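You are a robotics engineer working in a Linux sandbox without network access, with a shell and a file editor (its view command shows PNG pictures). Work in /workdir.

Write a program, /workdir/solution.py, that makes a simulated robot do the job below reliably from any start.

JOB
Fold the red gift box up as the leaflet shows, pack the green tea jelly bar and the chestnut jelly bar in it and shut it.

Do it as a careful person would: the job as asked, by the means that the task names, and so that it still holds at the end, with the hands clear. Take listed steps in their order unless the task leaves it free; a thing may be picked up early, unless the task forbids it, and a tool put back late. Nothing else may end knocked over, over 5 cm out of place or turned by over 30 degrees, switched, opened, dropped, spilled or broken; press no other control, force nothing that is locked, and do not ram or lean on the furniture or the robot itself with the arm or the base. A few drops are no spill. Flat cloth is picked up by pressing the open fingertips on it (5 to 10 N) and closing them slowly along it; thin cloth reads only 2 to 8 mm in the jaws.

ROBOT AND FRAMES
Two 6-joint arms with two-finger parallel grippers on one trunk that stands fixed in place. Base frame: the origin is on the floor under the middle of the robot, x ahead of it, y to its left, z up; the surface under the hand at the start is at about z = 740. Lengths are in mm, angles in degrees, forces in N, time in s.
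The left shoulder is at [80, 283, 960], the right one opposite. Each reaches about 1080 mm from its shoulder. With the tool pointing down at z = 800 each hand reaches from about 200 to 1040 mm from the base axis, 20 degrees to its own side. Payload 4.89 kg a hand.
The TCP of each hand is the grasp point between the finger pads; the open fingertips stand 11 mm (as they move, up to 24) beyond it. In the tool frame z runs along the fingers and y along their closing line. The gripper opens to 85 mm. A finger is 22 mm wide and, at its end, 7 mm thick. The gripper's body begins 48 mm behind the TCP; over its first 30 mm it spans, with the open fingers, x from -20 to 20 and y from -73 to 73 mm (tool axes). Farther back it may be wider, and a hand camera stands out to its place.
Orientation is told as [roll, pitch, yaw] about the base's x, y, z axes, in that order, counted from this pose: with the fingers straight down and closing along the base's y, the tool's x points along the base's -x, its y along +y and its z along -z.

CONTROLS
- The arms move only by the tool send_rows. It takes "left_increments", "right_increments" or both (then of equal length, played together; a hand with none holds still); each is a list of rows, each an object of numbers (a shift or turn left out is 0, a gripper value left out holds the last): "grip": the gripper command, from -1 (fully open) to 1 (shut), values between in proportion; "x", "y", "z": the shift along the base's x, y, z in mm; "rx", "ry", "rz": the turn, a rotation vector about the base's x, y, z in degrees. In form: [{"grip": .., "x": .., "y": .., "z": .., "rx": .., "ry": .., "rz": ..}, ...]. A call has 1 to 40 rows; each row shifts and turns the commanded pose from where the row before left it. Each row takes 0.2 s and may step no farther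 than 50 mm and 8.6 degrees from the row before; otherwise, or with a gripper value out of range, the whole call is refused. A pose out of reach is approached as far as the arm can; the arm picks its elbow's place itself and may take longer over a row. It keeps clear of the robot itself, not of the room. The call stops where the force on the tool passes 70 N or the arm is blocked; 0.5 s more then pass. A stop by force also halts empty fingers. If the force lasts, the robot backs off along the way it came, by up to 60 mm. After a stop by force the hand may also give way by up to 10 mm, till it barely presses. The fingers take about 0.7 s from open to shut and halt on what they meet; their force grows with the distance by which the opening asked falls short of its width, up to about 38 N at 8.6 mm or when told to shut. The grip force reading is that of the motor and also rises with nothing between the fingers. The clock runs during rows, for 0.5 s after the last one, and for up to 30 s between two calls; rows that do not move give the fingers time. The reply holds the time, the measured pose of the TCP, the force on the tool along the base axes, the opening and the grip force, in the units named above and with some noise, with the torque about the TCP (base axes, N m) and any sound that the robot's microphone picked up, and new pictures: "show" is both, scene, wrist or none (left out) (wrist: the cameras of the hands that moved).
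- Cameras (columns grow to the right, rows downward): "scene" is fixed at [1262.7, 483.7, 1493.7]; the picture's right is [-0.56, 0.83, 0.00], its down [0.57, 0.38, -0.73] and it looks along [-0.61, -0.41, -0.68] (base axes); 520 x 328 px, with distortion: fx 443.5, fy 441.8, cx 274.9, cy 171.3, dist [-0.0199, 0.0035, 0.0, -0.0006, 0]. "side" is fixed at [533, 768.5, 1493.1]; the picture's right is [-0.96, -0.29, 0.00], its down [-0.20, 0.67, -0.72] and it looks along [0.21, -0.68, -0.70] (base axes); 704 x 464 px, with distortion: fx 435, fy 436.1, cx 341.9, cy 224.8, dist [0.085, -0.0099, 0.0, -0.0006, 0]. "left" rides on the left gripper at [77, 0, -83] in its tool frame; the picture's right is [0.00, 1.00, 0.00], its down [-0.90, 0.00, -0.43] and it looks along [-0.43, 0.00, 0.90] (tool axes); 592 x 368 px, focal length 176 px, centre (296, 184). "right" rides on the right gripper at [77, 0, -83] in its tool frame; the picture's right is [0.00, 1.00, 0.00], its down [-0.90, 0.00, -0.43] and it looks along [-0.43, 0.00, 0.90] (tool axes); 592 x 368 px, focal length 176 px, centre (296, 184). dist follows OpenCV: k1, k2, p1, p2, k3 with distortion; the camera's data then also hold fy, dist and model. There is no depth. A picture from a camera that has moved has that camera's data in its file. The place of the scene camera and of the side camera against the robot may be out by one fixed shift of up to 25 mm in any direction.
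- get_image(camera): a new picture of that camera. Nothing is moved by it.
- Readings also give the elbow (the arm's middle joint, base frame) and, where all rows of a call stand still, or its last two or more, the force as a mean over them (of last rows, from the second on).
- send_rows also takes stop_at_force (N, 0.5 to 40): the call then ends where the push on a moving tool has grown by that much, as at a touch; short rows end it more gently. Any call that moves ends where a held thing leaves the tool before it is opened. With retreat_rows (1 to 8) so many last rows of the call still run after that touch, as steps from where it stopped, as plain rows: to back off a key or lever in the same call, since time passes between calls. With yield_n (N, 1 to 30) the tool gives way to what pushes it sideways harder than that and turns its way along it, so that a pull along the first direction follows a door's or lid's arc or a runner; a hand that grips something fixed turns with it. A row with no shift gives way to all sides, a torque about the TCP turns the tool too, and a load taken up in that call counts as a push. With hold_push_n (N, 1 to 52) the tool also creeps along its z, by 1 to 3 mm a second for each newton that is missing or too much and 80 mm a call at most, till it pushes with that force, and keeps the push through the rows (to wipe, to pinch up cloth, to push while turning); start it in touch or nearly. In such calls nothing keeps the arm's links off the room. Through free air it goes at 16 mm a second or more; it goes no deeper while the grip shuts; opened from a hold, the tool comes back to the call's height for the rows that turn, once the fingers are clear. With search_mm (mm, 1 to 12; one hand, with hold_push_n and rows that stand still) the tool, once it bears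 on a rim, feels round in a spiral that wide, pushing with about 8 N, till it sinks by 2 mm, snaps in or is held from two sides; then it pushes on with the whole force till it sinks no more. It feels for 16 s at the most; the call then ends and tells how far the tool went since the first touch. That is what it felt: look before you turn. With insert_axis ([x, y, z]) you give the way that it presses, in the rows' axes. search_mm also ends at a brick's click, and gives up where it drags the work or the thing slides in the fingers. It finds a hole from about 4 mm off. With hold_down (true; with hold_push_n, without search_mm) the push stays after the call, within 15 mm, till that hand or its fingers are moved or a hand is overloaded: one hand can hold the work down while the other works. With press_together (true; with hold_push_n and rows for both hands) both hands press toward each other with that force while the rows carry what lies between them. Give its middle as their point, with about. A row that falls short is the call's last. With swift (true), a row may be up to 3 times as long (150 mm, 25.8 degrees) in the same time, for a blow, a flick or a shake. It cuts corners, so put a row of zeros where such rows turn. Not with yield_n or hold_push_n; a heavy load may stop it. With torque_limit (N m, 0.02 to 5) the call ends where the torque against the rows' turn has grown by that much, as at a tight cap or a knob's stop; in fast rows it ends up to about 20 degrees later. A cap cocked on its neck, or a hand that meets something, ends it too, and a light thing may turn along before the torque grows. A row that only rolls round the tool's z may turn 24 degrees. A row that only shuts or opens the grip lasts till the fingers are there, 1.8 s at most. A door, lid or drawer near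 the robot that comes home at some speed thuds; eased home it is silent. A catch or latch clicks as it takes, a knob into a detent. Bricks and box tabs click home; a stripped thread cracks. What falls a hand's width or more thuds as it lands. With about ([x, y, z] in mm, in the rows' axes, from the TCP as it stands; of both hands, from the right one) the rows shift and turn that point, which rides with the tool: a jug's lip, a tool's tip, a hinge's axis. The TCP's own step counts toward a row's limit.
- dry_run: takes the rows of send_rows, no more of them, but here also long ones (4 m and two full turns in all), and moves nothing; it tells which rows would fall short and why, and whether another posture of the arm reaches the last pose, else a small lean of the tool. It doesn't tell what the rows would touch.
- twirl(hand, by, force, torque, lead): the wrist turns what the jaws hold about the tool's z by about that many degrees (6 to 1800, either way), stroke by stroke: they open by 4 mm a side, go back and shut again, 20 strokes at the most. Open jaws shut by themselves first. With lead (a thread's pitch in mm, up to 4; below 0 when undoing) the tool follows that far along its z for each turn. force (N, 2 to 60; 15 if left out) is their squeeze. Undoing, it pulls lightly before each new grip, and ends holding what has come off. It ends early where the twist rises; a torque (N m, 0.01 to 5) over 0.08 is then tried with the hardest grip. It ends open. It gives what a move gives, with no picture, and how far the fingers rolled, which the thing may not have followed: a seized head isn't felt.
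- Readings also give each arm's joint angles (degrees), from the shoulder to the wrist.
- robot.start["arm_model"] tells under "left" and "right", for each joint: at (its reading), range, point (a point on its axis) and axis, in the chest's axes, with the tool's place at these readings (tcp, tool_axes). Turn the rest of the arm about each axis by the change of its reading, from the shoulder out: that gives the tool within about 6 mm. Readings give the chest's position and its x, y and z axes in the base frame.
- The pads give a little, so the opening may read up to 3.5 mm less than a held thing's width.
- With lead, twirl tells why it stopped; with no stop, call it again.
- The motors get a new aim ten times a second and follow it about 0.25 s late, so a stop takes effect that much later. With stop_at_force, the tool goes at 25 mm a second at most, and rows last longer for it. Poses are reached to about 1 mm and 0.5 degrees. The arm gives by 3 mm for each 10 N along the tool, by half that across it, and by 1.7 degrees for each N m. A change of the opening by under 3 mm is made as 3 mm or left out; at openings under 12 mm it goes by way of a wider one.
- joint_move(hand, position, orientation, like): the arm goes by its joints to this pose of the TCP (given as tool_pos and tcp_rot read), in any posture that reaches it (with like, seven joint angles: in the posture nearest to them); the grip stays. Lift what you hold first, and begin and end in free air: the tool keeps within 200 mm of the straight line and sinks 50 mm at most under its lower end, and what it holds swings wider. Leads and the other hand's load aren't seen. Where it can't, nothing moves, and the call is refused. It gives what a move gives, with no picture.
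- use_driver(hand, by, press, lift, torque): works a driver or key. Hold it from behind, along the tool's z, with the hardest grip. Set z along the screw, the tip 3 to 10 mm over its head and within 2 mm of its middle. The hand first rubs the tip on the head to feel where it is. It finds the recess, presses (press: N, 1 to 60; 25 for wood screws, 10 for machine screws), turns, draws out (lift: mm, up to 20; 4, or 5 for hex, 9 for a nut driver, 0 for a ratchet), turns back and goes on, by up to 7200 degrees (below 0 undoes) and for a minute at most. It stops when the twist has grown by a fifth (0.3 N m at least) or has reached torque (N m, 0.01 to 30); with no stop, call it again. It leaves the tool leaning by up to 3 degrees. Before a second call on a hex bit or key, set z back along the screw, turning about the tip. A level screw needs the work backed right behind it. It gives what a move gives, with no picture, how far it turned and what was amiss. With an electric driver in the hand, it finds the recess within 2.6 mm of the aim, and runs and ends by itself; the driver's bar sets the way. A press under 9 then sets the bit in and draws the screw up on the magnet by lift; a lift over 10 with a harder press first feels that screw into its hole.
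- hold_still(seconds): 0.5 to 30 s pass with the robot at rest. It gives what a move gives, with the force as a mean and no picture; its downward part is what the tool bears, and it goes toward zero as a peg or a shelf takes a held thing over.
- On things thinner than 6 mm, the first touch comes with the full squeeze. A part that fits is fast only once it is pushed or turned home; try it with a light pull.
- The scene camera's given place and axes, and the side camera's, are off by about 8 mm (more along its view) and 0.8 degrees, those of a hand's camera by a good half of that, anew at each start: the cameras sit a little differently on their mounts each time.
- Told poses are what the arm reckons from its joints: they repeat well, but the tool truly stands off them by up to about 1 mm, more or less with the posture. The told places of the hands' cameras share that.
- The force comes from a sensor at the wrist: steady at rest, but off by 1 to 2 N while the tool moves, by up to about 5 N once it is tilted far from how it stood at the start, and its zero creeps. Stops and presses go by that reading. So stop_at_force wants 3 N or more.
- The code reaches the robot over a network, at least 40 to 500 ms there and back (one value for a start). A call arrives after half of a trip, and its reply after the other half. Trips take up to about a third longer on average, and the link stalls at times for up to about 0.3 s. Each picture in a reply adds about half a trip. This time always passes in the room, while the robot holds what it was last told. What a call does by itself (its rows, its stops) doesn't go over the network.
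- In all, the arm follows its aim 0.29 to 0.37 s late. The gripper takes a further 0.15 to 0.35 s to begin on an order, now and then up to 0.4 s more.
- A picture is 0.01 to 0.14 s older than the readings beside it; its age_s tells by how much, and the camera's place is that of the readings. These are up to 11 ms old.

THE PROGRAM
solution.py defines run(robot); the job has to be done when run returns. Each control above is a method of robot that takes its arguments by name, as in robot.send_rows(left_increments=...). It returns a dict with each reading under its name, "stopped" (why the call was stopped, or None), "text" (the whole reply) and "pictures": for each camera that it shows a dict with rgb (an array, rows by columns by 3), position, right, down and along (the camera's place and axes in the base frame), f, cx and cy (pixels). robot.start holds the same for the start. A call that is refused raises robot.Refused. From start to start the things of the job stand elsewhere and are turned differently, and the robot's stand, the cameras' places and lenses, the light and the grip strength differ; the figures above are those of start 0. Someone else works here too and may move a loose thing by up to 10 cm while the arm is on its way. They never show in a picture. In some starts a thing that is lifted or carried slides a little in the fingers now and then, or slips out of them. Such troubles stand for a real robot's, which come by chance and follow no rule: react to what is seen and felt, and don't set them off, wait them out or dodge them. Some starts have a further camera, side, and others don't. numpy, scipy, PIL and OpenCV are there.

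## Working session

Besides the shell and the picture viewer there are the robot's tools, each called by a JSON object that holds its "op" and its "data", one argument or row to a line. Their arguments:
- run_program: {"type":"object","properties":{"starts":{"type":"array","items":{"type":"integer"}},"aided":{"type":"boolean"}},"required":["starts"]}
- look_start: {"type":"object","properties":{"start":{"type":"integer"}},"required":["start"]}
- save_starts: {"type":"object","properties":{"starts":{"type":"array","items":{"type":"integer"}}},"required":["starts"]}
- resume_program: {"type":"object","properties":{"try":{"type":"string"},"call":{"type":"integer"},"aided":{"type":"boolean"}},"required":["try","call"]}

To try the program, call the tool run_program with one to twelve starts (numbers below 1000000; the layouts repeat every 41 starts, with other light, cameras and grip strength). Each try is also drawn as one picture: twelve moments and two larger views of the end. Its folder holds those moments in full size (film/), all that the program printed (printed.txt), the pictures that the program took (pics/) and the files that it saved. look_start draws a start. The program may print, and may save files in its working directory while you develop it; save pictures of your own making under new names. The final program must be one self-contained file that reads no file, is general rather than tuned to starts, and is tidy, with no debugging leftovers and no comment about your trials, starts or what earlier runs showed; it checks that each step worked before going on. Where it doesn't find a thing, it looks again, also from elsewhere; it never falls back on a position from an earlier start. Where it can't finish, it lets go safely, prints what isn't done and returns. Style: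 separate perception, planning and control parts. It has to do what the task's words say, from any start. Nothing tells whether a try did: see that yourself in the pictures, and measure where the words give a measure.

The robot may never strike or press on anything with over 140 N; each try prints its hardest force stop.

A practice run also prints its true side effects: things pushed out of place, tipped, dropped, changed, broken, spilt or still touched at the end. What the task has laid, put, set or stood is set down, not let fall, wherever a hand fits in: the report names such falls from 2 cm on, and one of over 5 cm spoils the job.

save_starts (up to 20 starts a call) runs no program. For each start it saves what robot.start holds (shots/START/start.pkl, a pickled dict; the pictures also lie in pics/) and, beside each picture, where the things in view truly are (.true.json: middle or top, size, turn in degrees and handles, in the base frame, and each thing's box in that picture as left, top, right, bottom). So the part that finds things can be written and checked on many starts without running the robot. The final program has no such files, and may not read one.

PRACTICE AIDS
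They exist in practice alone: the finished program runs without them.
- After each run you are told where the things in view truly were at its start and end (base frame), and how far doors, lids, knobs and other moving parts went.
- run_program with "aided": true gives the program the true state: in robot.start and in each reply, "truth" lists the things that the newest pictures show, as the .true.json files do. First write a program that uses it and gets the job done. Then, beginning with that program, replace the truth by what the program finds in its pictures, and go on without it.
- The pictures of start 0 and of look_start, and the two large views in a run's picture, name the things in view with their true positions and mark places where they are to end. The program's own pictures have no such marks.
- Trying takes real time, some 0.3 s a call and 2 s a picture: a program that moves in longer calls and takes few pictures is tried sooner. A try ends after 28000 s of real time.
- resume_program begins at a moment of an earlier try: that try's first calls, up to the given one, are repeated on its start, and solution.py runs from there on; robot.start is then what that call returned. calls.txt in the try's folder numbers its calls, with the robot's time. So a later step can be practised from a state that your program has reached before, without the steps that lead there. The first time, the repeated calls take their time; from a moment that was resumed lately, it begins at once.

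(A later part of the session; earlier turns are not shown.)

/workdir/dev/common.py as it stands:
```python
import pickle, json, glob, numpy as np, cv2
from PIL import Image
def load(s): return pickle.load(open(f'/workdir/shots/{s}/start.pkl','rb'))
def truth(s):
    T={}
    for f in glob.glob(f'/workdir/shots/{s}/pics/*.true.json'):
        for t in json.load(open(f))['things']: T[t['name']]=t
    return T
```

View /workdir/shots/0/pics/000_side.png

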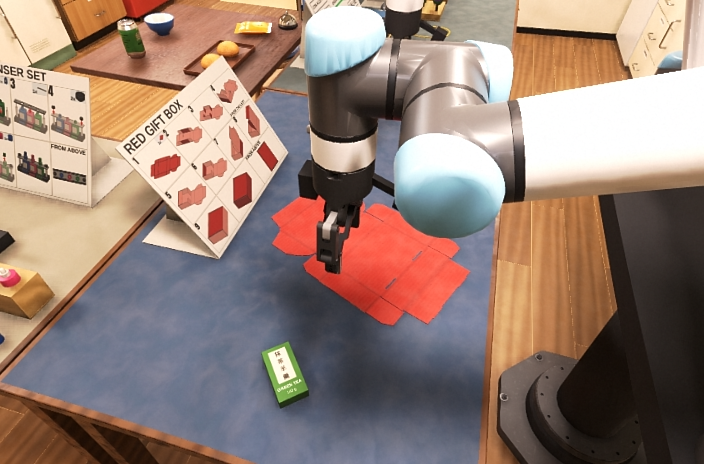

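```bash
cd /workdir/dev; python3 -c "
from common import *
ims=[]
for s in range(1,13):
    S=load(s); im=S['pictures']['scene']['rgb']; ims.append(cv2.resize(im,(520,328)))
M=np.vstack([np.hstack(ims[i*3:i*3+3]) for i in range(4)])
Image.fromarray(M).save('m1.png')
ims=[]
for s in range(1,7):
    S=load(s); im=S['pictures']['side']['rgb']; ims.append(cv2.resize(im,(704,464)))
M=np.vstack([np.hstack(ims[i*2:i*2+2]) for i in range(3)])
Image.fromarray(M).save('m2.png')
for s in range(40):
    S=load(s); print(s,S['left_tool_pos'],S['right_tool_pos'],S['chest position'],S['left_tcp_rot'],[ (c,p['rgb'].shape[:2],round(p['f'])) for c,p in S['pictures'].items()], S['pictures']['scene']['position'], S['pictures']['side']['position'])
"
```

```text
0 [653.4, 369.8, 1030.5] [693.2, -197.1, 1005.0] [-0.0, 0.1, 960.1] [0.0, 0.0, 0.0] [('scene', (328, 520), 444), ('right', (368, 592), 176), ('left', (368, 592), 176), ('side', (464, 704), 435)] [1262.7  483.7 1493.7] [ 533.   768.5 1493.1]
1 [676.0, 264.4, 1031.5] [568.2, -241.3, 1003.5] [0.0, -0.1, 960.0] [-0.1, 0.1, -0.1] [('scene', (328, 520), 451), ('right', (368, 592), 176), ('left', (368, 592), 176), ('side', (464, 704), 616)] [ 317.  -969.6 1643.5] [1190.6  357.9 1437.1]
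2 [516.7, 421.5, 1012.0] [556.9, -67.7, 1067.7] [-0.1, -0.0, 960.0] [-0.2, 0.0, 0.3] [('scene', (328, 520), 378), ('right', (368, 592), 176), ('left', (368, 592), 176), ('side', (464, 704), 628)] [ 524.7  868.9 1409.9] [ 334.7 -548.8 1409.6]
3 [542.2, 141.5, 1018.5] [571.7, -357.1, 1001.6] [0.0, -0.1, 959.9] [0.0, 0.0, 0.0] [('scene', (328, 520), 354), ('right', (368, 592), 176), ('left', (368, 592), 176), ('side', (464, 704), 513)] [1164.7  170.8 1545.9] [ 632.2  628.8 1508.8]
4 [701.4, 391.5, 979.2] [570.6, -195.1, 1065.7] [0.1, -0.0, 959.9] [0.0, 0.0, 0.0] [('scene', (328, 520), 451), ('right', (368, 592), 176), ('left', (368, 592), 176), ('side', (464, 704), 488)] [ 305.5 -795.4 1595.2] [1329.4 -245.4 1449.6]
5 [620.6, 123.6, 1008.9] [572.1, -369.4, 1005.9] [-0.0, 0.0, 960.1] [0.0, 0.0, 0.0] [('scene', (328, 520), 424), ('right', (368, 592), 176), ('left', (368, 592), 176), ('side', (464, 704), 628)] [1137.8  374.1 1455.1] [   49.9 -1092.   1939. ]
6 [678.3, 201.8, 995.4] [558.4, -350.6, 1051.5] [-0.1, 0.2, 960.0] [0.0, 0.0, 0.0] [('scene', (328, 520), 451), ('right', (368, 592), 176), ('left', (368, 592), 176), ('side', (464, 704), 531)] [ 124.1 1628.4 2122.5] [1162.7  380.1 1412.7]
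7 [550.3, 107.0, 1036.7] [603.5, -325.3, 1067.1] [0.1, 0.0, 960.0] [0.0, 0.0, 0.0] [('scene', (328, 520), 354), ('right', (368, 592), 176), ('left', (368, 592), 176), ('side', (464, 704), 628)] [ 461.7  603.  1455.8] [ 241.3 1151.8 1916.9]
8 [609.7, 257.4, 1038.6] [630.1, -303.7, 1063.1] [0.1, 0.0, 960.1] [0.0, 0.0, 0.0] [('scene', (328, 520), 356), ('right', (368, 592), 176), ('left', (368, 592), 176), ('side', (464, 704), 573)] [1124.4 -140.  1532.9] [ 504.5  632.5 1398.3]
9 [565.5, 488.6, 1055.1] [629.5, -128.3, 976.5] [-0.1, 0.2, 959.9] [0.0, 0.0, 0.0] [('scene', (328, 520), 348), ('right', (368, 592), 176), ('left', (368, 592), 176), ('side', (464, 704), 494)] [ 603.6  870.8 1369.3] [1261.8 -274.1 1369.3]
10 [548.2, 243.3, 1040.3] [535.6, -165.3, 989.7] [-0.1, 0.2, 960.0] [0.0, 0.0, 0.0] [('scene', (328, 520), 347), ('right', (368, 592), 176), ('left', (368, 592), 176), ('side', (464, 704), 628)] [ 572.5 -659.8 1404.5] [  -21.3 -1140.1  1767. ]
11 [536.2, 164.4, 1028.4] [518.2, -373.3, 1068.9] [0.0, -0.1, 960.1] [0.0, 0.0, 0.0] [('scene', (328, 520), 332), ('right', (368, 592), 176), ('left', (368, 592), 176), ('side', (464, 704), 628)] [ 684.8 -671.1 1539.5] [ 984.6  603.6 1802.2]
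12 [635.4, 257.8, 981.1] [553.7, -249.7, 974.8] [0.2, 0.0, 960.0] [0.0, 0.0, 0.0] [('scene', (328, 520), 451), ('right', (368, 592), 176), ('left', (368, 592), 176), ('side', (464, 704), 453)] [ 552.7 -704.9 1852.7] [1005.4 -421.6 1578. ]
13 [578.2, 182.5, 1028.5] [644.0, -250.2, 1010.1] [0.0, 0.0, 960.1] [0.0, 0.0, -0.1] [('scene', (328, 520), 322), ('right', (368, 592), 176), ('left', (368, 592), 176), ('side', (464, 704), 624)] [ 632.9  575.9 1518.9] [1199.1  688.7 1771.9]
14 [504.2, 245.7, 1049.5] [695.2, -284.9, 1010.3] [-0.1, 0.1, 959.9] [0.0, 0.0, 0.0] [('scene', (328, 520), 312), ('right', (368, 592), 176), ('left', (368, 592), 176), ('side', (464, 704), 422)] [ 517.3  532.6 1563.7] [ 944.6 -506.  1563. ]
15 [656.2, 255.8, 1035.2] [661.9, -371.2, 1059.2] [-0.0, -0.1, 960.0] [0.0, 0.0, 0.0] [('scene', (328, 520), 423), ('right', (368, 592), 176), ('left', (368, 592), 176), ('side', (464, 704), 628)] [ 134.8 -615.6 1364.2] [ 196.4  574.6 1365.8]
16 [416.7, 572.0, 1102.0] [635.7, -288.7, 973.4] [-0.0, -0.1, 959.9] [0.1, 0.0, 0.1] [('scene', (328, 520), 388), ('right', (368, 592), 176), ('left', (368, 592), 176), ('side', (464, 704), 628)] [1277.6  469.  1508.3] [  320.7 -1030.7  1620. ]
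17 [560.4, 292.4, 973.7] [717.4, -298.3, 989.0] [-0.0, 0.1, 959.9] [0.1, 0.0, 0.0] [('scene', (328, 520), 451), ('right', (368, 592), 176), ('left', (368, 592), 176), ('side', (464, 704), 386)] [1463.3 -329.4 1731.8] [ 372.9 -233.7 1714.7]
18 [622.8, 211.6, 993.0] [616.5, -248.2, 1072.8] [-0.0, 0.2, 959.9] [0.0, 0.0, 0.0] [('scene', (328, 520), 387), ('right', (368, 592), 176), ('left', (368, 592), 176), ('side', (464, 704), 559)] [1234.3 -128.7 1533.9] [ 347.6    9.7 1686.9]
19 [572.9, 403.0, 1007.3] [537.8, -159.1, 1052.5] [-0.1, -0.0, 959.9] [0.1, 0.0, -0.1] [('scene', (328, 520), 416), ('right', (368, 592), 176), ('left', (368, 592), 176), ('side', (464, 704), 592)] [ 499.4  855.6 1298.7] [ 614.4 -557.6 1299.2]
20 [551.4, 101.3, 1004.9] [650.3, -366.5, 1026.7] [-0.1, -0.1, 960.2] [0.0, 0.0, 0.0] [('scene', (328, 520), 316), ('right', (368, 592), 176), ('left', (368, 592), 176), ('side', (464, 704), 486)] [ 544.1  365.8 1569.8] [1148.9 -423.4 1569.4]
21 [618.0, 255.9, 1003.5] [600.4, -327.1, 1028.4] [0.1, -0.0, 960.1] [0.0, 0.0, 0.0] [('scene', (328, 520), 428), ('right', (368, 592), 176), ('left', (368, 592), 176), ('side', (464, 704), 496)] [1047.4  575.1 1429.8] [ 630.3 -680.1 1428.5]
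22 [547.1, 120.4, 1021.7] [622.3, -443.6, 986.9] [0.0, -0.1, 960.0] [0.0, 0.0, 0.0] [('scene', (328, 520), 451), ('right', (368, 592), 176), ('left', (368, 592), 176), ('side', (464, 704), 481)] [ 117.3  819.4 1588.3] [1023.7 -679.3 1393.1]
23 [569.0, 242.8, 1079.8] [572.4, -302.0, 1014.4] [-0.0, -0.0, 960.0] [0.1, 0.0, 0.0] [('scene', (328, 520), 451), ('right', (368, 592), 176), ('left', (368, 592), 176), ('side', (464, 704), 628)] [ 140.4  601.1 1437.6] [-200.8 1091.8 1890.1]
24 [574.6, 313.2, 1051.9] [673.8, -252.6, 1013.4] [-0.0, 0.2, 960.0] [0.1, 0.0, 0.0] [('scene', (328, 520), 395), ('right', (368, 592), 176), ('left', (368, 592), 176), ('side', (464, 704), 628)] [1415.3  -19.9 1499.2] [ 185.9  908.8 2125.7]
25 [396.7, 601.4, 1000.9] [616.1, -278.2, 1063.4] [0.0, 0.0, 959.9] [0.0, 0.0, 0.0] [('scene', (328, 520), 451), ('right', (368, 592), 176), ('left', (368, 592), 176), ('side', (464, 704), 628)] [ 385.   702.8 1642.6] [ 158.9 1111.9 2229.6]
26 [594.5, 257.8, 1060.6] [535.3, -265.9, 1054.9] [0.2, 0.2, 960.0] [0.0, 0.0, 0.0] [('scene', (328, 520), 365), ('right', (368, 592), 176), ('left', (368, 592), 176), ('side', (464, 704), 606)] [1054.5  441.8 1495.7] [ 395.5  -54.1 1695.3]
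27 [535.0, 165.8, 1050.1] [689.4, -344.4, 1024.6] [-0.1, 0.1, 959.9] [0.0, 0.0, 0.0] [('scene', (328, 520), 360), ('right', (368, 592), 176), ('left', (368, 592), 176), ('side', (464, 704), 628)] [ 735.2 -705.4 1576.9] [  285.4 -1170.1  2077. ]
28 [657.6, 194.9, 1005.1] [588.8, -211.6, 1002.2] [-0.1, -0.1, 959.8] [0.0, -0.1, 0.0] [('scene', (328, 520), 353), ('right', (368, 592), 176), ('left', (368, 592), 176), ('side', (464, 704), 628)] [1222.  -335.4 1550.7] [ 166.8  840.4 2178.8]
29 [551.0, 103.0, 1030.9] [629.8, -400.7, 1063.9] [-0.1, 0.1, 959.9] [0.0, 0.0, 0.0] [('scene', (328, 520), 328), ('right', (368, 592), 176), ('left', (368, 592), 176), ('side', (464, 704), 470)] [ 557.3  494.2 1488.3] [1272.9   16.1 1488.4]
30 [631.4, 234.2, 1019.1] [510.7, -231.3, 1041.0] [0.1, 0.2, 960.0] [0.0, 0.0, 0.0] [('scene', (328, 520), 371), ('right', (368, 592), 176), ('left', (368, 592), 176), ('side', (464, 704), 628)] [ 561.  -689.1 1323.7] [   8.4 1162.5 1699.7]
31 [600.7, 282.7, 981.9] [521.2, -207.0, 1019.8] [-0.1, -0.1, 960.0] [0.0, 0.0, -0.1] [('scene', (328, 520), 451), ('right', (368, 592), 176), ('left', (368, 592), 176), ('side', (464, 704), 628)] [ 305.2 -656.2 1339.1] [ 227.1  548.4 1884.6]
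32 [423.5, 582.6, 994.9] [663.0, -404.0, 1011.1] [-0.0, 0.0, 960.0] [0.0, 0.0, 0.0] [('scene', (328, 520), 451), ('right', (368, 592), 176), ('left', (368, 592), 176), ('side', (464, 704), 628)] [ 150.2  583.3 1573.5] [-277.6  961.1 2060. ]
33 [629.3, 314.0, 1041.6] [536.9, -161.7, 1049.3] [-0.0, 0.0, 960.1] [0.0, -0.1, 0.0] [('scene', (328, 520), 368), ('right', (368, 592), 176), ('left', (368, 592), 176), ('side', (464, 704), 628)] [ 615.5 -527.2 1433.7] [ 265.   908.8 1477.2]
34 [515.4, 316.7, 975.8] [594.4, -201.0, 978.0] [0.1, 0.1, 960.1] [0.0, 0.1, 0.0] [('scene', (328, 520), 317), ('right', (368, 592), 176), ('left', (368, 592), 176), ('side', (464, 704), 628)] [ 638.1  632.8 1494.7] [  91.1  967.6 2007.4]
35 [542.3, 142.4, 1053.7] [518.8, -288.8, 1042.3] [0.0, -0.1, 960.1] [0.0, 0.0, 0.0] [('scene', (328, 520), 333), ('right', (368, 592), 176), ('left', (368, 592), 176), ('side', (464, 704), 628)] [ 459.6  639.9 1429.9] [ 230.  1194.9 1878.9]
36 [539.4, 154.3, 999.5] [557.2, -340.7, 990.3] [-0.1, -0.1, 960.0] [0.0, 0.0, 0.1] [('scene', (328, 520), 348), ('right', (368, 592), 176), ('left', (368, 592), 176), ('side', (464, 704), 628)] [ 543.8  714.5 1337.7] [ -67.8 1169.9 1711.7]
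37 [647.0, 202.6, 1066.5] [385.8, -619.2, 991.4] [-0.4, -0.0, 960.1] [0.0, 0.0, 0.0] [('scene', (328, 520), 331), ('right', (368, 592), 176), ('left', (368, 592), 176), ('side', (464, 704), 628)] [ 493.  -896.2 1532.6] [ -148.1 -1211.4  1998.5]
38 [393.0, 615.5, 1072.1] [580.7, -261.2, 1053.7] [0.0, -0.1, 960.1] [0.1, 0.0, 0.0] [('scene', (328, 520), 451), ('right', (368, 592), 176), ('left', (368, 592), 176), ('side', (464, 704), 628)] [ 269.1  539.1 1714.4] [  164.2 -1221.1  1807.1]
39 [524.3, 198.9, 1070.8] [674.4, -230.7, 1023.2] [0.0, 0.1, 960.0] [0.0, -0.1, -0.1] [('scene', (328, 520), 451), ('right', (368, 592), 176), ('left', (368, 592), 176), ('side', (464, 704), 628)] [ 350.5  645.9 1429.6] [ 103.2 1186.  1887.2]
```

View /workdir/dev/m1.png

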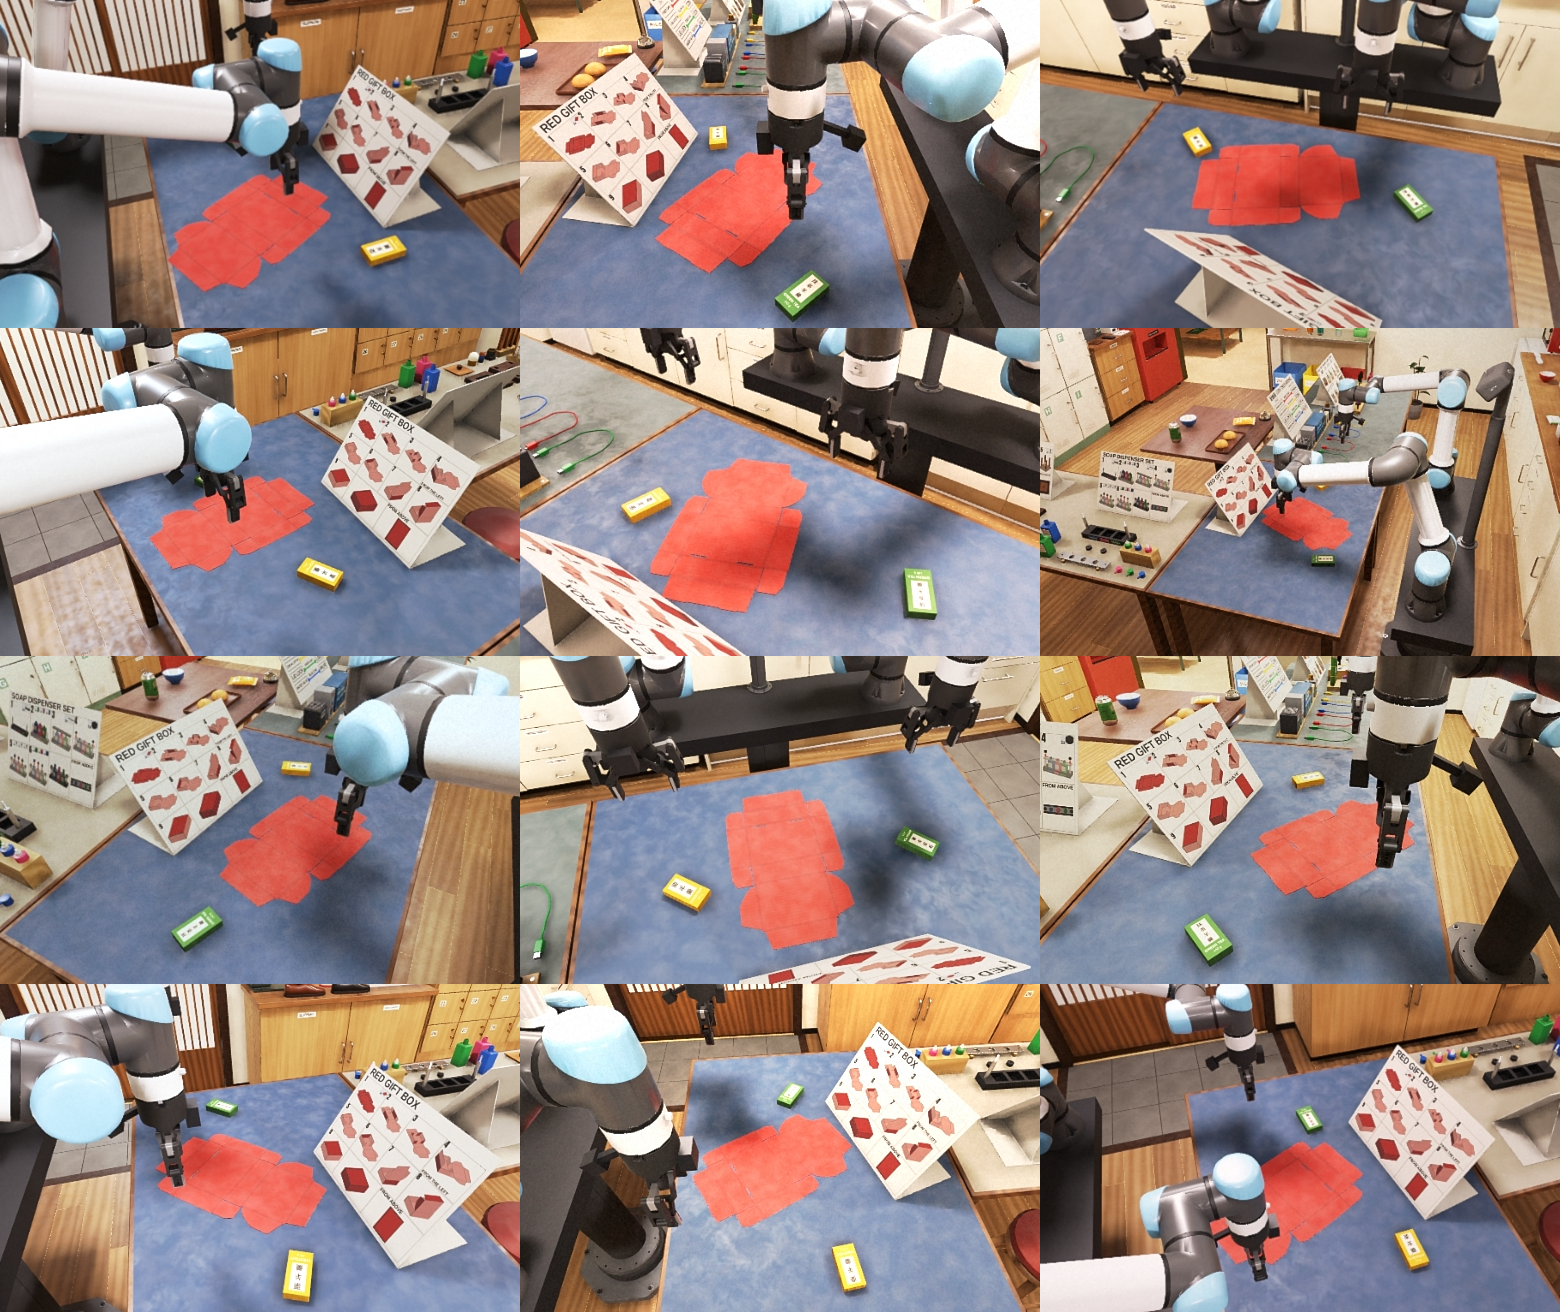

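View /workdir/dev/m2.png

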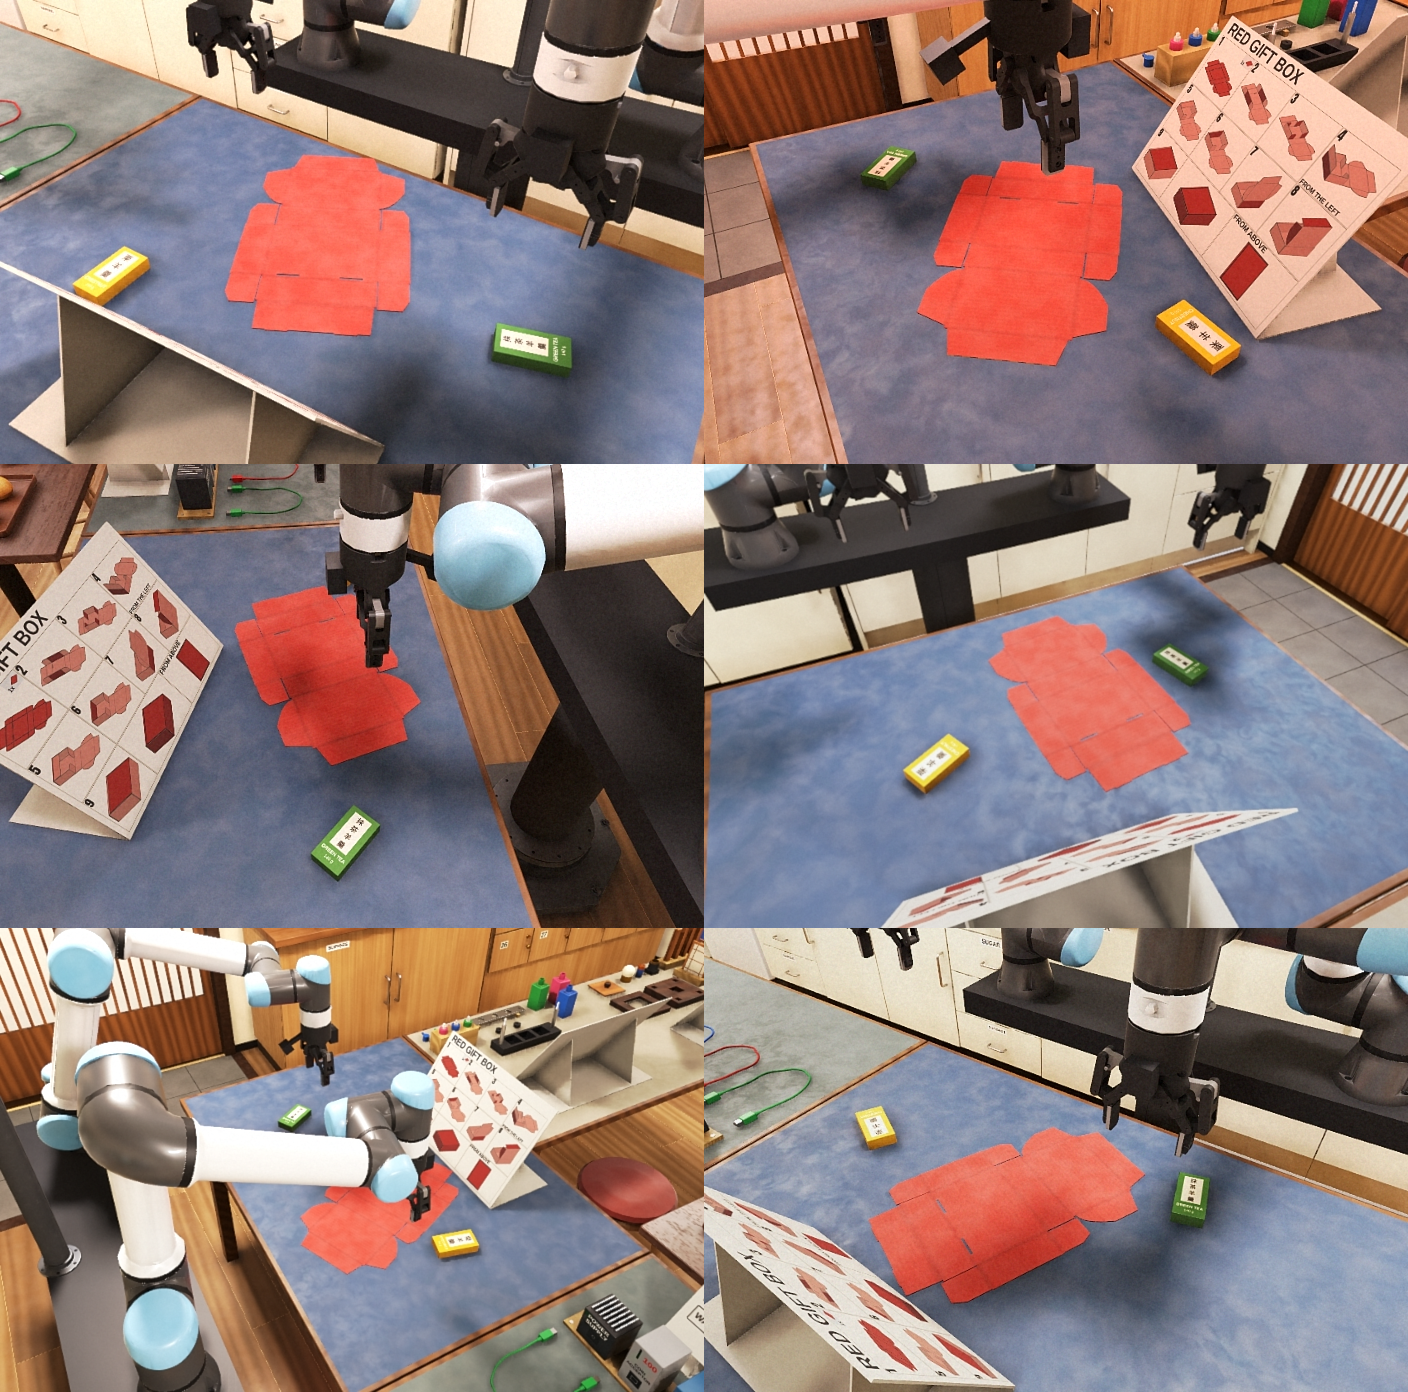

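```bash
cd /workdir/dev; cat >> common.py <<'E'
def rays(p,uv):
    uv=np.asarray(uv,float).reshape(-1,1,2)
    K=np.array([[p['f'],0,p['cx']],[0,p.get('fy',p['f']),p['cy']],[0,0,1]])
    n=cv2.undistortPoints(uv,K,np.asarray(p.get('dist',np.zeros(5)),float)).reshape(-1,2)
    return n[:,:1]*np.array(p['right'])+n[:,1:]*np.array(p['down'])+np.array(p['along'])
def onz(p,uv,z):
    r=rays(p,uv); o=np.array(p['position']); return o+r*((z-o[2])/r[:,2:])
def proj(p,X):
    X=np.asarray(X,float).reshape(-1,3)-np.array(p['position'])
    c=np.stack([X@np.array(p['right']),X@np.array(p['down']),X@np.array(p['along'])],1)
    x=c[:,0]/c[:,2]; y=c[:,1]/c[:,2]
    d=p.get('dist')
    if d is not None:
        r2=x*x+y*y; k=1+d[0]*r2+d[1]*r2*r2
        x,y=x*k+2*d[2]*x*y+d[3]*(r2+2*x*x), y*k+d[2]*(r2+2*y*y)+2*d[3]*x*y
    return np.stack([x*p['f']+p['cx'],y*p.get('fy',p['f'])+p['cy']],1)
E
python3 -c "
from common import *
S=load(0); p=S['pictures']['side']
B=onz(p,[(218,258),(288,150),(143,242),(0,383),(487,463),(498,200)],741); print(B)
for z in (880,900,920,940): print(onz(p,[(117,148),(223,54)],z))
# plan views of all starts
ims=[]
for s in range(12):
    S=load(s)
    xs=np.arange(1400,200,-3.); ys=np.arange(800,-800,-3.)
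    X,Y=np.meshgrid(xs,ys,indexing='ij'); P=np.stack([X,Y,X*0+741],-1).reshape(-1,3)
    p=S['pictures']['side']; uv=proj(p,P).reshape(len(xs),len(ys),2).astype('f4')
    im=cv2.remap(p['rgb'],uv[...,0],uv[...,1],cv2.INTER_LINEAR)
    for x in range(300,1400,100): cv2.line(im,(0,int((1400-x)/3)),(10,int((1400-x)/3)),(255,255,0)); cv2.putText(im,str(x),(12,int((1400-x)/3)+3),0,.3,(255,255,0))
    for y in range(-700,800,100): cv2.putText(im,str(y),(int((800-y)/3)-8,10),0,.3,(255,255,0))
    ims.append(im)
Image.fromarray(np.vstack([np.hstack(ims[i*3:i*3+3]) for i in range(4)])).save('m1.png')
"
```

```text
[[ 995.45756299  216.34822461  741.        ]
 [1003.2139762  -227.97115337  741.        ]
 [1185.13039242  220.90828125  741.        ]
 [1210.63996971  578.57364906  741.        ]
 [ 386.67449938  472.11106499  741.        ]
 [ 394.65184976 -174.92525405  741.        ]]
[[1306.00717105   72.09835528  880.        ]
 [1318.31615698 -483.4104592   880.        ]]
[[1280.79082229   94.81574705  900.        ]
 [1292.69827549 -442.57175559  900.        ]]
[[1255.57447354  117.53313882  920.        ]
 [1267.080394   -401.73305197  920.        ]]
[[1230.35812479  140.25053059  940.        ]
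 [1241.46251252 -360.89434836  940.        ]]
```

View /workdir/dev/m1.png

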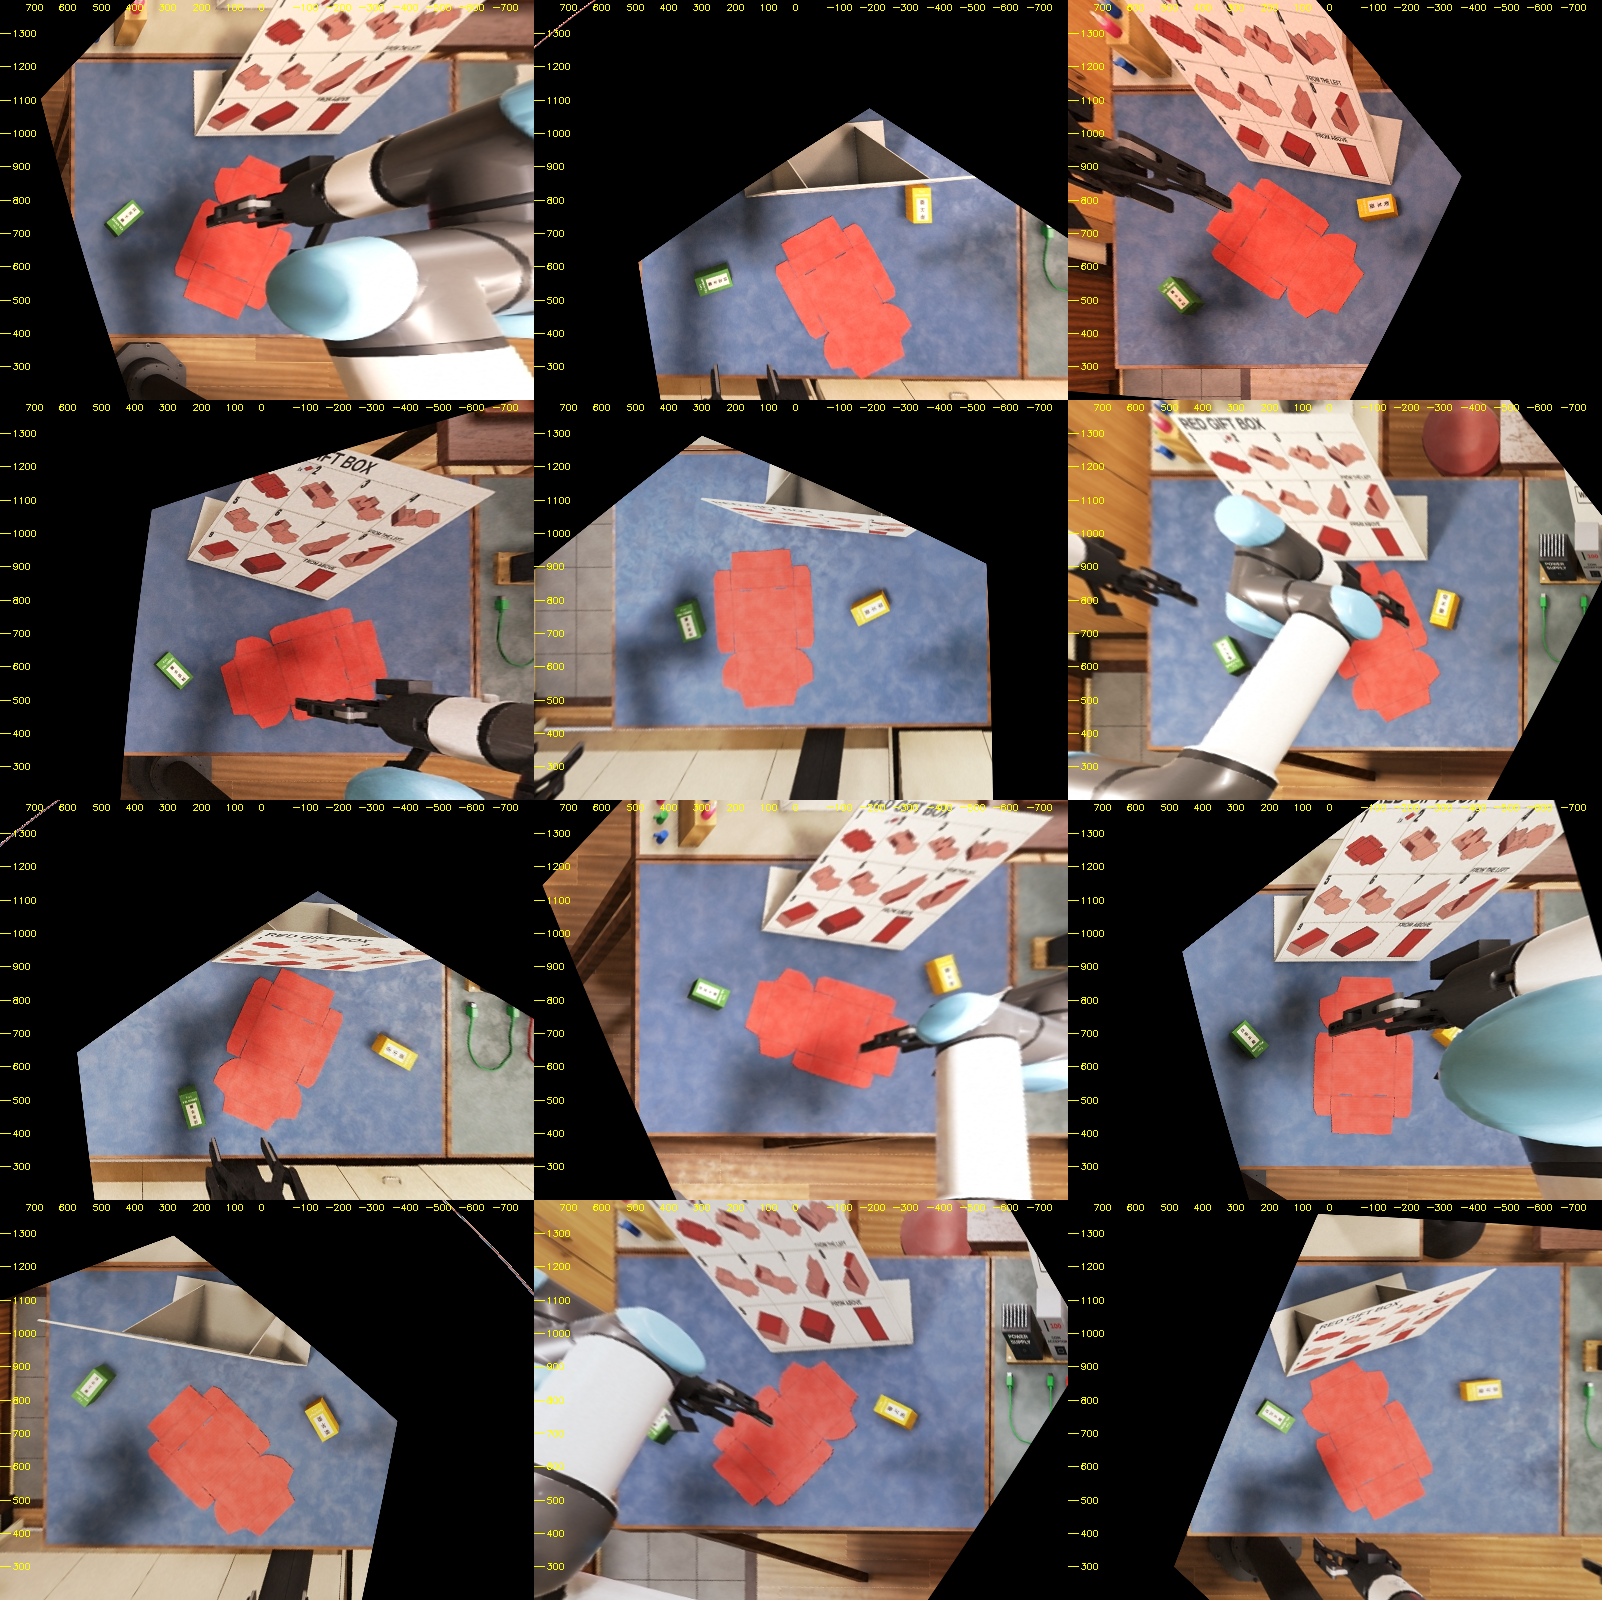

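```bash
cd /workdir; cat > dev/lib0.py <<'E'
import numpy as np, cv2, pickle
from scipy.spatial.transform import Rotation as Rot
R0=np.diag([-1.,1.,-1.])
def rot(axis,deg):
    a=np.asarray(axis,float); return Rot.from_rotvec(a/np.linalg.norm(a)*np.radians(deg)).as_matrix()
def Rx(d): return rot([1,0,0],d)
def Ry(d): return rot([0,1,0],d)
def Rz(d): return rot([0,0,1],d)
class Bot:
    def __init__(s,robot):
        s.r=robot; s.last=robot.start; s.cmd={h:s.pose(h) for h in ('left','right')}
    def pose(s,h):
        return np.array(s.last[h+'_tool_pos'],float), Rot.from_euler('xyz',s.last[h+'_tcp_rot'],degrees=True).as_matrix()@R0
    def rows(s,h,wps,v=40,w=8,grip=None):
        p,R=s.cmd[h]; out=[]
        for q,Q in wps:
            q=np.array(q,float); rv=Rot.from_matrix(Q@R.T).as_rotvec(degrees=True)
            n=int(max(1,np.ceil(np.linalg.norm(q-p)/v),np.ceil(np.linalg.norm(rv)/w)))
            for i in range(n):
                d=(q-p)/n; r=rv/n
                row=dict(x=d[0],y=d[1],z=d[2],rx=r[0],ry=r[1],rz=r[2])
                if grip is not None: row['grip']=grip
                out.append({k:float(x) for k,x in row.items()})
            p,R=q,Q
        s.cmd[h]=(p,R); return out
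    def go(s,h,*wps,v=40,w=8,grip=None,**kw):
        rows=s.rows(h,wps,v,w,grip)
        for i in range(0,len(rows),40):
            s.last=s.r.send_rows(**{h+'_increments':rows[i:i+40]},**kw)
            if s.last['stopped']:
                print('STOP',s.last['stopped']); s.cmd[h]=s.pose(h); break
        p,R=s.pose(h)
        print(h,'at',p,'err',np.round(p-s.cmd[h][0],1),'F',s.last[h+'_wrist_force'],'gap',s.last[h+'_finger_gap'],'q',s.last[h+'_joint angles'])
        return s.last
    def pic(s,c,name):
        r=s.r.get_image(camera=c); p=r['pictures'][c]
        pickle.dump((p,s.last['text']),open(name+'.pkl','wb')); return p
E
cat dev/lib0.py > solution.py; cat >> solution.py <<'E'
def run(robot):
    b=Bot(robot)
    b.go('left',([500,550,1050],R0))
    k=0
    # leaflet
    R=Ry(-38)@R0
    n=np.array([-0.9,0,0.43]); up=np.array([0.43,0,0.9])
    for (s_,y,d) in [(190,0,260),(230,140,135),(230,40,135),(230,-60,135),(230,-150,135),(160,-150,135),(160,-60,135),(160,40,135),(160,140,135),(100,140,150),(100,40,150),(100,-60,150)]:
        cam=np.array([1000,y,741])+up*s_+n*d
        b.go('right',(cam-R@np.array([77,0,-83]),R))
        b.pic('right',f'leaf{k}'); k+=1
    b.go('right',([700,0,1000],R0))
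    k=0
    R=Ry(20)@R0
    for cam in [(680,100,1040),(560,150,900),(680,110,900),(820,50,900),(600,230,870),(540,60,870),(750,190,870),(700,-10,870)]:
        b.go('right',(np.array(cam)-R@np.array([77,0,-83]),R))
        b.pic('right',f'blank{k}'); k+=1
    print(b.last['text'])
E
```

```text
(no output)
```

{"op": "run_program", "data": {
  "starts": [0],
  "aided": true
}}

```text
start 0: the program ran to its end; ended at 42 s after 42 calls; force stops 0; side effects: none; picture: runs/003_start0/film.png
truly, at the start (base frame, mm): red gift box middle [637.0, 124.0, 741.0], turned -113.0 degrees; green tea jelly bar middle [737.0, 449.0, 751.0], turned -138.0 degrees; red gift box inside top [638.0, 124.0, 742.0], turned -113.0 degrees; chestnut jelly bar middle [839.0, -317.0, 751.0], turned -84.0 degrees; red gift box left front ear middle [598.0, 267.0, 741.0], turned to -0.0 degrees (shut 90.0, open 0.0); red gift box right lid wing middle [762.0, -45.0, 741.0], turned to 0.0 degrees (shut 90.0, open 0.0); red gift box right back ear middle [674.0, -19.0, 741.0], turned to 0.0 degrees (shut 90.0, open 0.0); red gift box left side middle [682.0, 232.0, 741.0], turned to -0.0 degrees (shut 90.0, open 0.0); red gift box right side middle [591.0, 16.0, 741.0], turned to -0.0 degrees (shut 90.0, open 0.0); red gift box left back ear middle [765.0, 197.0, 741.0], turned to 0.0 degrees (shut 90.0, open 0.0); red gift box front wall middle [553.0, 159.0, 741.0], turned to -0.0 degrees (shut 90.0, open 0.0); red gift box wall top middle [527.0, 170.0, 741.0], turned to -0.0 degrees (shut 90.0, open 0.0); red gift box inner wall middle [501.0, 181.0, 741.0], turned to -0.0 degrees (shut 90.0, open 0.0); red gift box lid middle [801.0, 55.0, 741.0],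 turned to 0.0 degrees (shut 90.0, open 0.0); red gift box lid flap middle [877.0, 23.0, 741.0], turned to -0.0 degrees (shut 90.0, open 0.0); red gift box back wall middle [720.0, 89.0, 741.0], turned to -0.0 degrees (shut 90.0, open 0.0)
truly, at the end (base frame, mm): red gift box middle [637.0, 124.0, 741.0], turned -113.0 degrees; green tea jelly bar middle [737.0, 449.0, 751.0], turned -138.0 degrees; red gift box inside top [638.0, 124.0, 742.0], turned -113.0 degrees; chestnut jelly bar middle [839.0, -317.0, 751.0], turned -84.0 degrees; red gift box right back ear middle [674.0, -19.0, 741.0], turned to 0.0 degrees (shut 90.0, open 0.0); red gift box right side middle [591.0, 16.0, 741.0], turned to -0.0 degrees (shut 90.0, open 0.0); red gift box right lid wing middle [762.0, -45.0, 741.0], turned to 0.0 degrees (shut 90.0, open 0.0); red gift box right front ear middle [507.0, 52.0, 741.0], turned to -0.0 degrees (shut 90.0, open 0.0); red gift box back wall middle [720.0, 89.0, 741.0], turned to -0.0 degrees (shut 90.0, open 0.0); red gift box lid middle [801.0, 55.0, 741.0], turned to 0.0 degrees (shut 90.0, open 0.0); red gift box lid flap middle [877.0, 23.0, 741.0], turned to -0.0 degrees (shut 90.0, open 0.0); red gift box front wall middle [553.0, 159.0, 741.0], turned to -0.0 degrees (shut 90.0, open 0.0); red gift box wall top middle [527.0, 170.0, 741.0], turned to -0.0 degrees (shut 90.0, open 0.0); red gift box inner wall middle [501.0, 181.0, 741.0], turned to -0.0 degrees (shut 90.0, open 0.0); red gift box left back ear middle [765.0, 197.0, 741.0], turned to 0.0 degrees (shut 90.0, open 0.0); red gift box left lid wing middle [845.0, 152.0, 741.0], turned to 0.0 degrees (shut 90.0, open 0.0)
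truly, parts that move: red gift box left front ear turns from 90 (shut) to 0 (open) degrees: -0 at the start, -0 to -0 on the way, -0 at the end; red gift box right lid wing turns from 90 (shut) to 0 (open) degrees: 0 at the start, 0 to 0 on the way, 0 at the end; red gift box right back ear turns from 90 (shut) to 0 (open) degrees: 0 at the start, 0 to 0 on the way, 0 at the end; red gift box left side turns from 90 (shut) to 0 (open) degrees: -0 at the start, -0 to -0 on the way, -0 at the end; red gift box right side turns from 90 (shut) to 0 (open) degrees: -0 at the start, -0 to -0 on the way, -0 at the end; red gift box left back ear turns from 90 (shut) to 0 (open) degrees: 0 at the start, 0 to 0 on the way, 0 at the end; red gift box front wall turns from 90 (shut) to 0 (open) degrees: -0 at the start, -0 to -0 on the way, -0 at the end; red gift box wall top turns from 90 (shut) to 0 (open) degrees: -0 at the start, -0 to -0 on the way, -0 at the end
ap 85.0 q [15.3, 56.3, 0.0, 52.3, 145.7, 99.4, 12.2]
right at [949.8  22.8 939.9] err [-109.3 -117.2   14.8] F [3.8, 0.3, 0.2] gap 85.0 q [21.9, 65.0, 0.0, 34.9, 135.9, 103.3, 17.5]
right at [910.4  22.6 892.9] err [-109.4 -117.4   15.4] F [4.1, 0.1, -0.1] gap 85.0 q [22.9, 60.9, 0.0, 50.3, 147.3, 103.8, 18.4]
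right at [910.6 -77.3 892.1] err [-109.2 -117.3   14.6] F [4.0, 0.5, -0.3] gap 85.0 q [16.1, 54.1, 0.0, 64.4, 155.6, 99.7, 12.8]
right at [ 910.8 -177.4  892.3] err [-109.  -117.4   14.8] F [4.7, 0.5, 0.0] gap 85.0 q [8.6, 49.4, 0.0, 73.9, 161.1, 95.1, 6.8]
right at [ 591.  -117.2 1014.7] err [-109.  -117.2   14.7] F [0.4, 0.2, -0.3] gap 85.0 q [17.0, 16.3, 0.0, 90.3, 107.0, 89.9, 16.9]
right at [615.  -16.8 950.1] err [-109.  -116.8   14.4] F [-1.7, 0.0, -1.1] gap 85.0 q [22.1, 38.4, 0.0, 63.8, 83.7, 82.6, 20.7]
right at [495.3  33.  809.9] err [-108.7 -117.    14.2] F [-1.6, 0.1, -0.5] gap 85.0 q [29.9, 37.8, 0.0, 87.8, 108.2, 80.2, 28.3]
right at [614.9  -6.8 810.3] err [-109.1 -116.8   14.6] F [-1.8, -0.2, -1.0] gap 85.0 q [22.7, 46.2, 0.0, 71.9, 99.6, 82.3, 21.3]
right at [754.7 -67.1 809.8] err [-109.3 -117.1   14.1] F [-1.1, 0.2, -0.8] gap 85.0 q [15.4, 60.4, 0.0, 44.4, 85.4, 84.6, 14.3]
right at [535.6 113.5 780.4] err [-108.4 -116.5   14.7] F [-1.9, -0.2, -0.2] gap 85.0 q [33.7, 49.9, 0.0, 70.3, 103.5, 79.1, 31.9]
right at [475.2 -56.9 779.5] err [-108.8 -116.9   13.8] F [-1.8, 0.0, -0.4] gap 85.0 q [23.5, 32.8, 0.0, 102.6, 117.1, 82.0, 22.1]
right at [684.8  73.1 779.6] err [-109.2 -116.9   13.9] F [-2.3, 0.1, -1.2] gap 85.0 q [25.9, 63.6, 0.0, 42.8, 88.3, 81.4, 24.4]
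right at [ 635.2 -126.4  779.7] err [-108.8 -116.4   14. ] F [-1.7, 0.8, -1.4] gap 85.0 q [13.3, 43.6, 0.0, 81.7, 106.0, 85.3, 12.3]
clock: 42.1
left_tool_pos: [499.4, 549.7, 1049.9]
left_tcp_rot: [0.0, 0.0, 0.0]
left_wrist_force: [0.0, -0.1, 0.2]
left_moment: [0.01, -0.01, 0.0]
left_finger_gap: 85.0
left_grip_force: 0.1
left_joint angles: [-33.5, -5.8, 0.0, 109.3, 103.4, 90.0, -33.5]
left_elbow: [27.9, 390.1, 1383.0]
right_tool_pos: [635.2, -126.4, 779.7]
right_tcp_rot: [0.3, 19.9, 0.2]
right_wrist_force: [-1.7, 0.8, -1.4]
right_moment: [-0.09, -0.15, 0.02]
right_finger_gap: 85.0
right_grip_force: 0.0
right_joint angles: [13.3, 43.6, 0.0, 81.7, 106.0, 85.3, 12.3]
right_elbow: [344.0, -346.0, 1267.9]
right joints allow a turn about the tool's z of: [160.0, -180.0]
chest position: [-0.0, -0.0, 960.1]
chest axes: [[1.0, -0.0001, 0.0], [0.0001, 1.0, 0.0001], [0.0, -0.0001, 1.0]]
```

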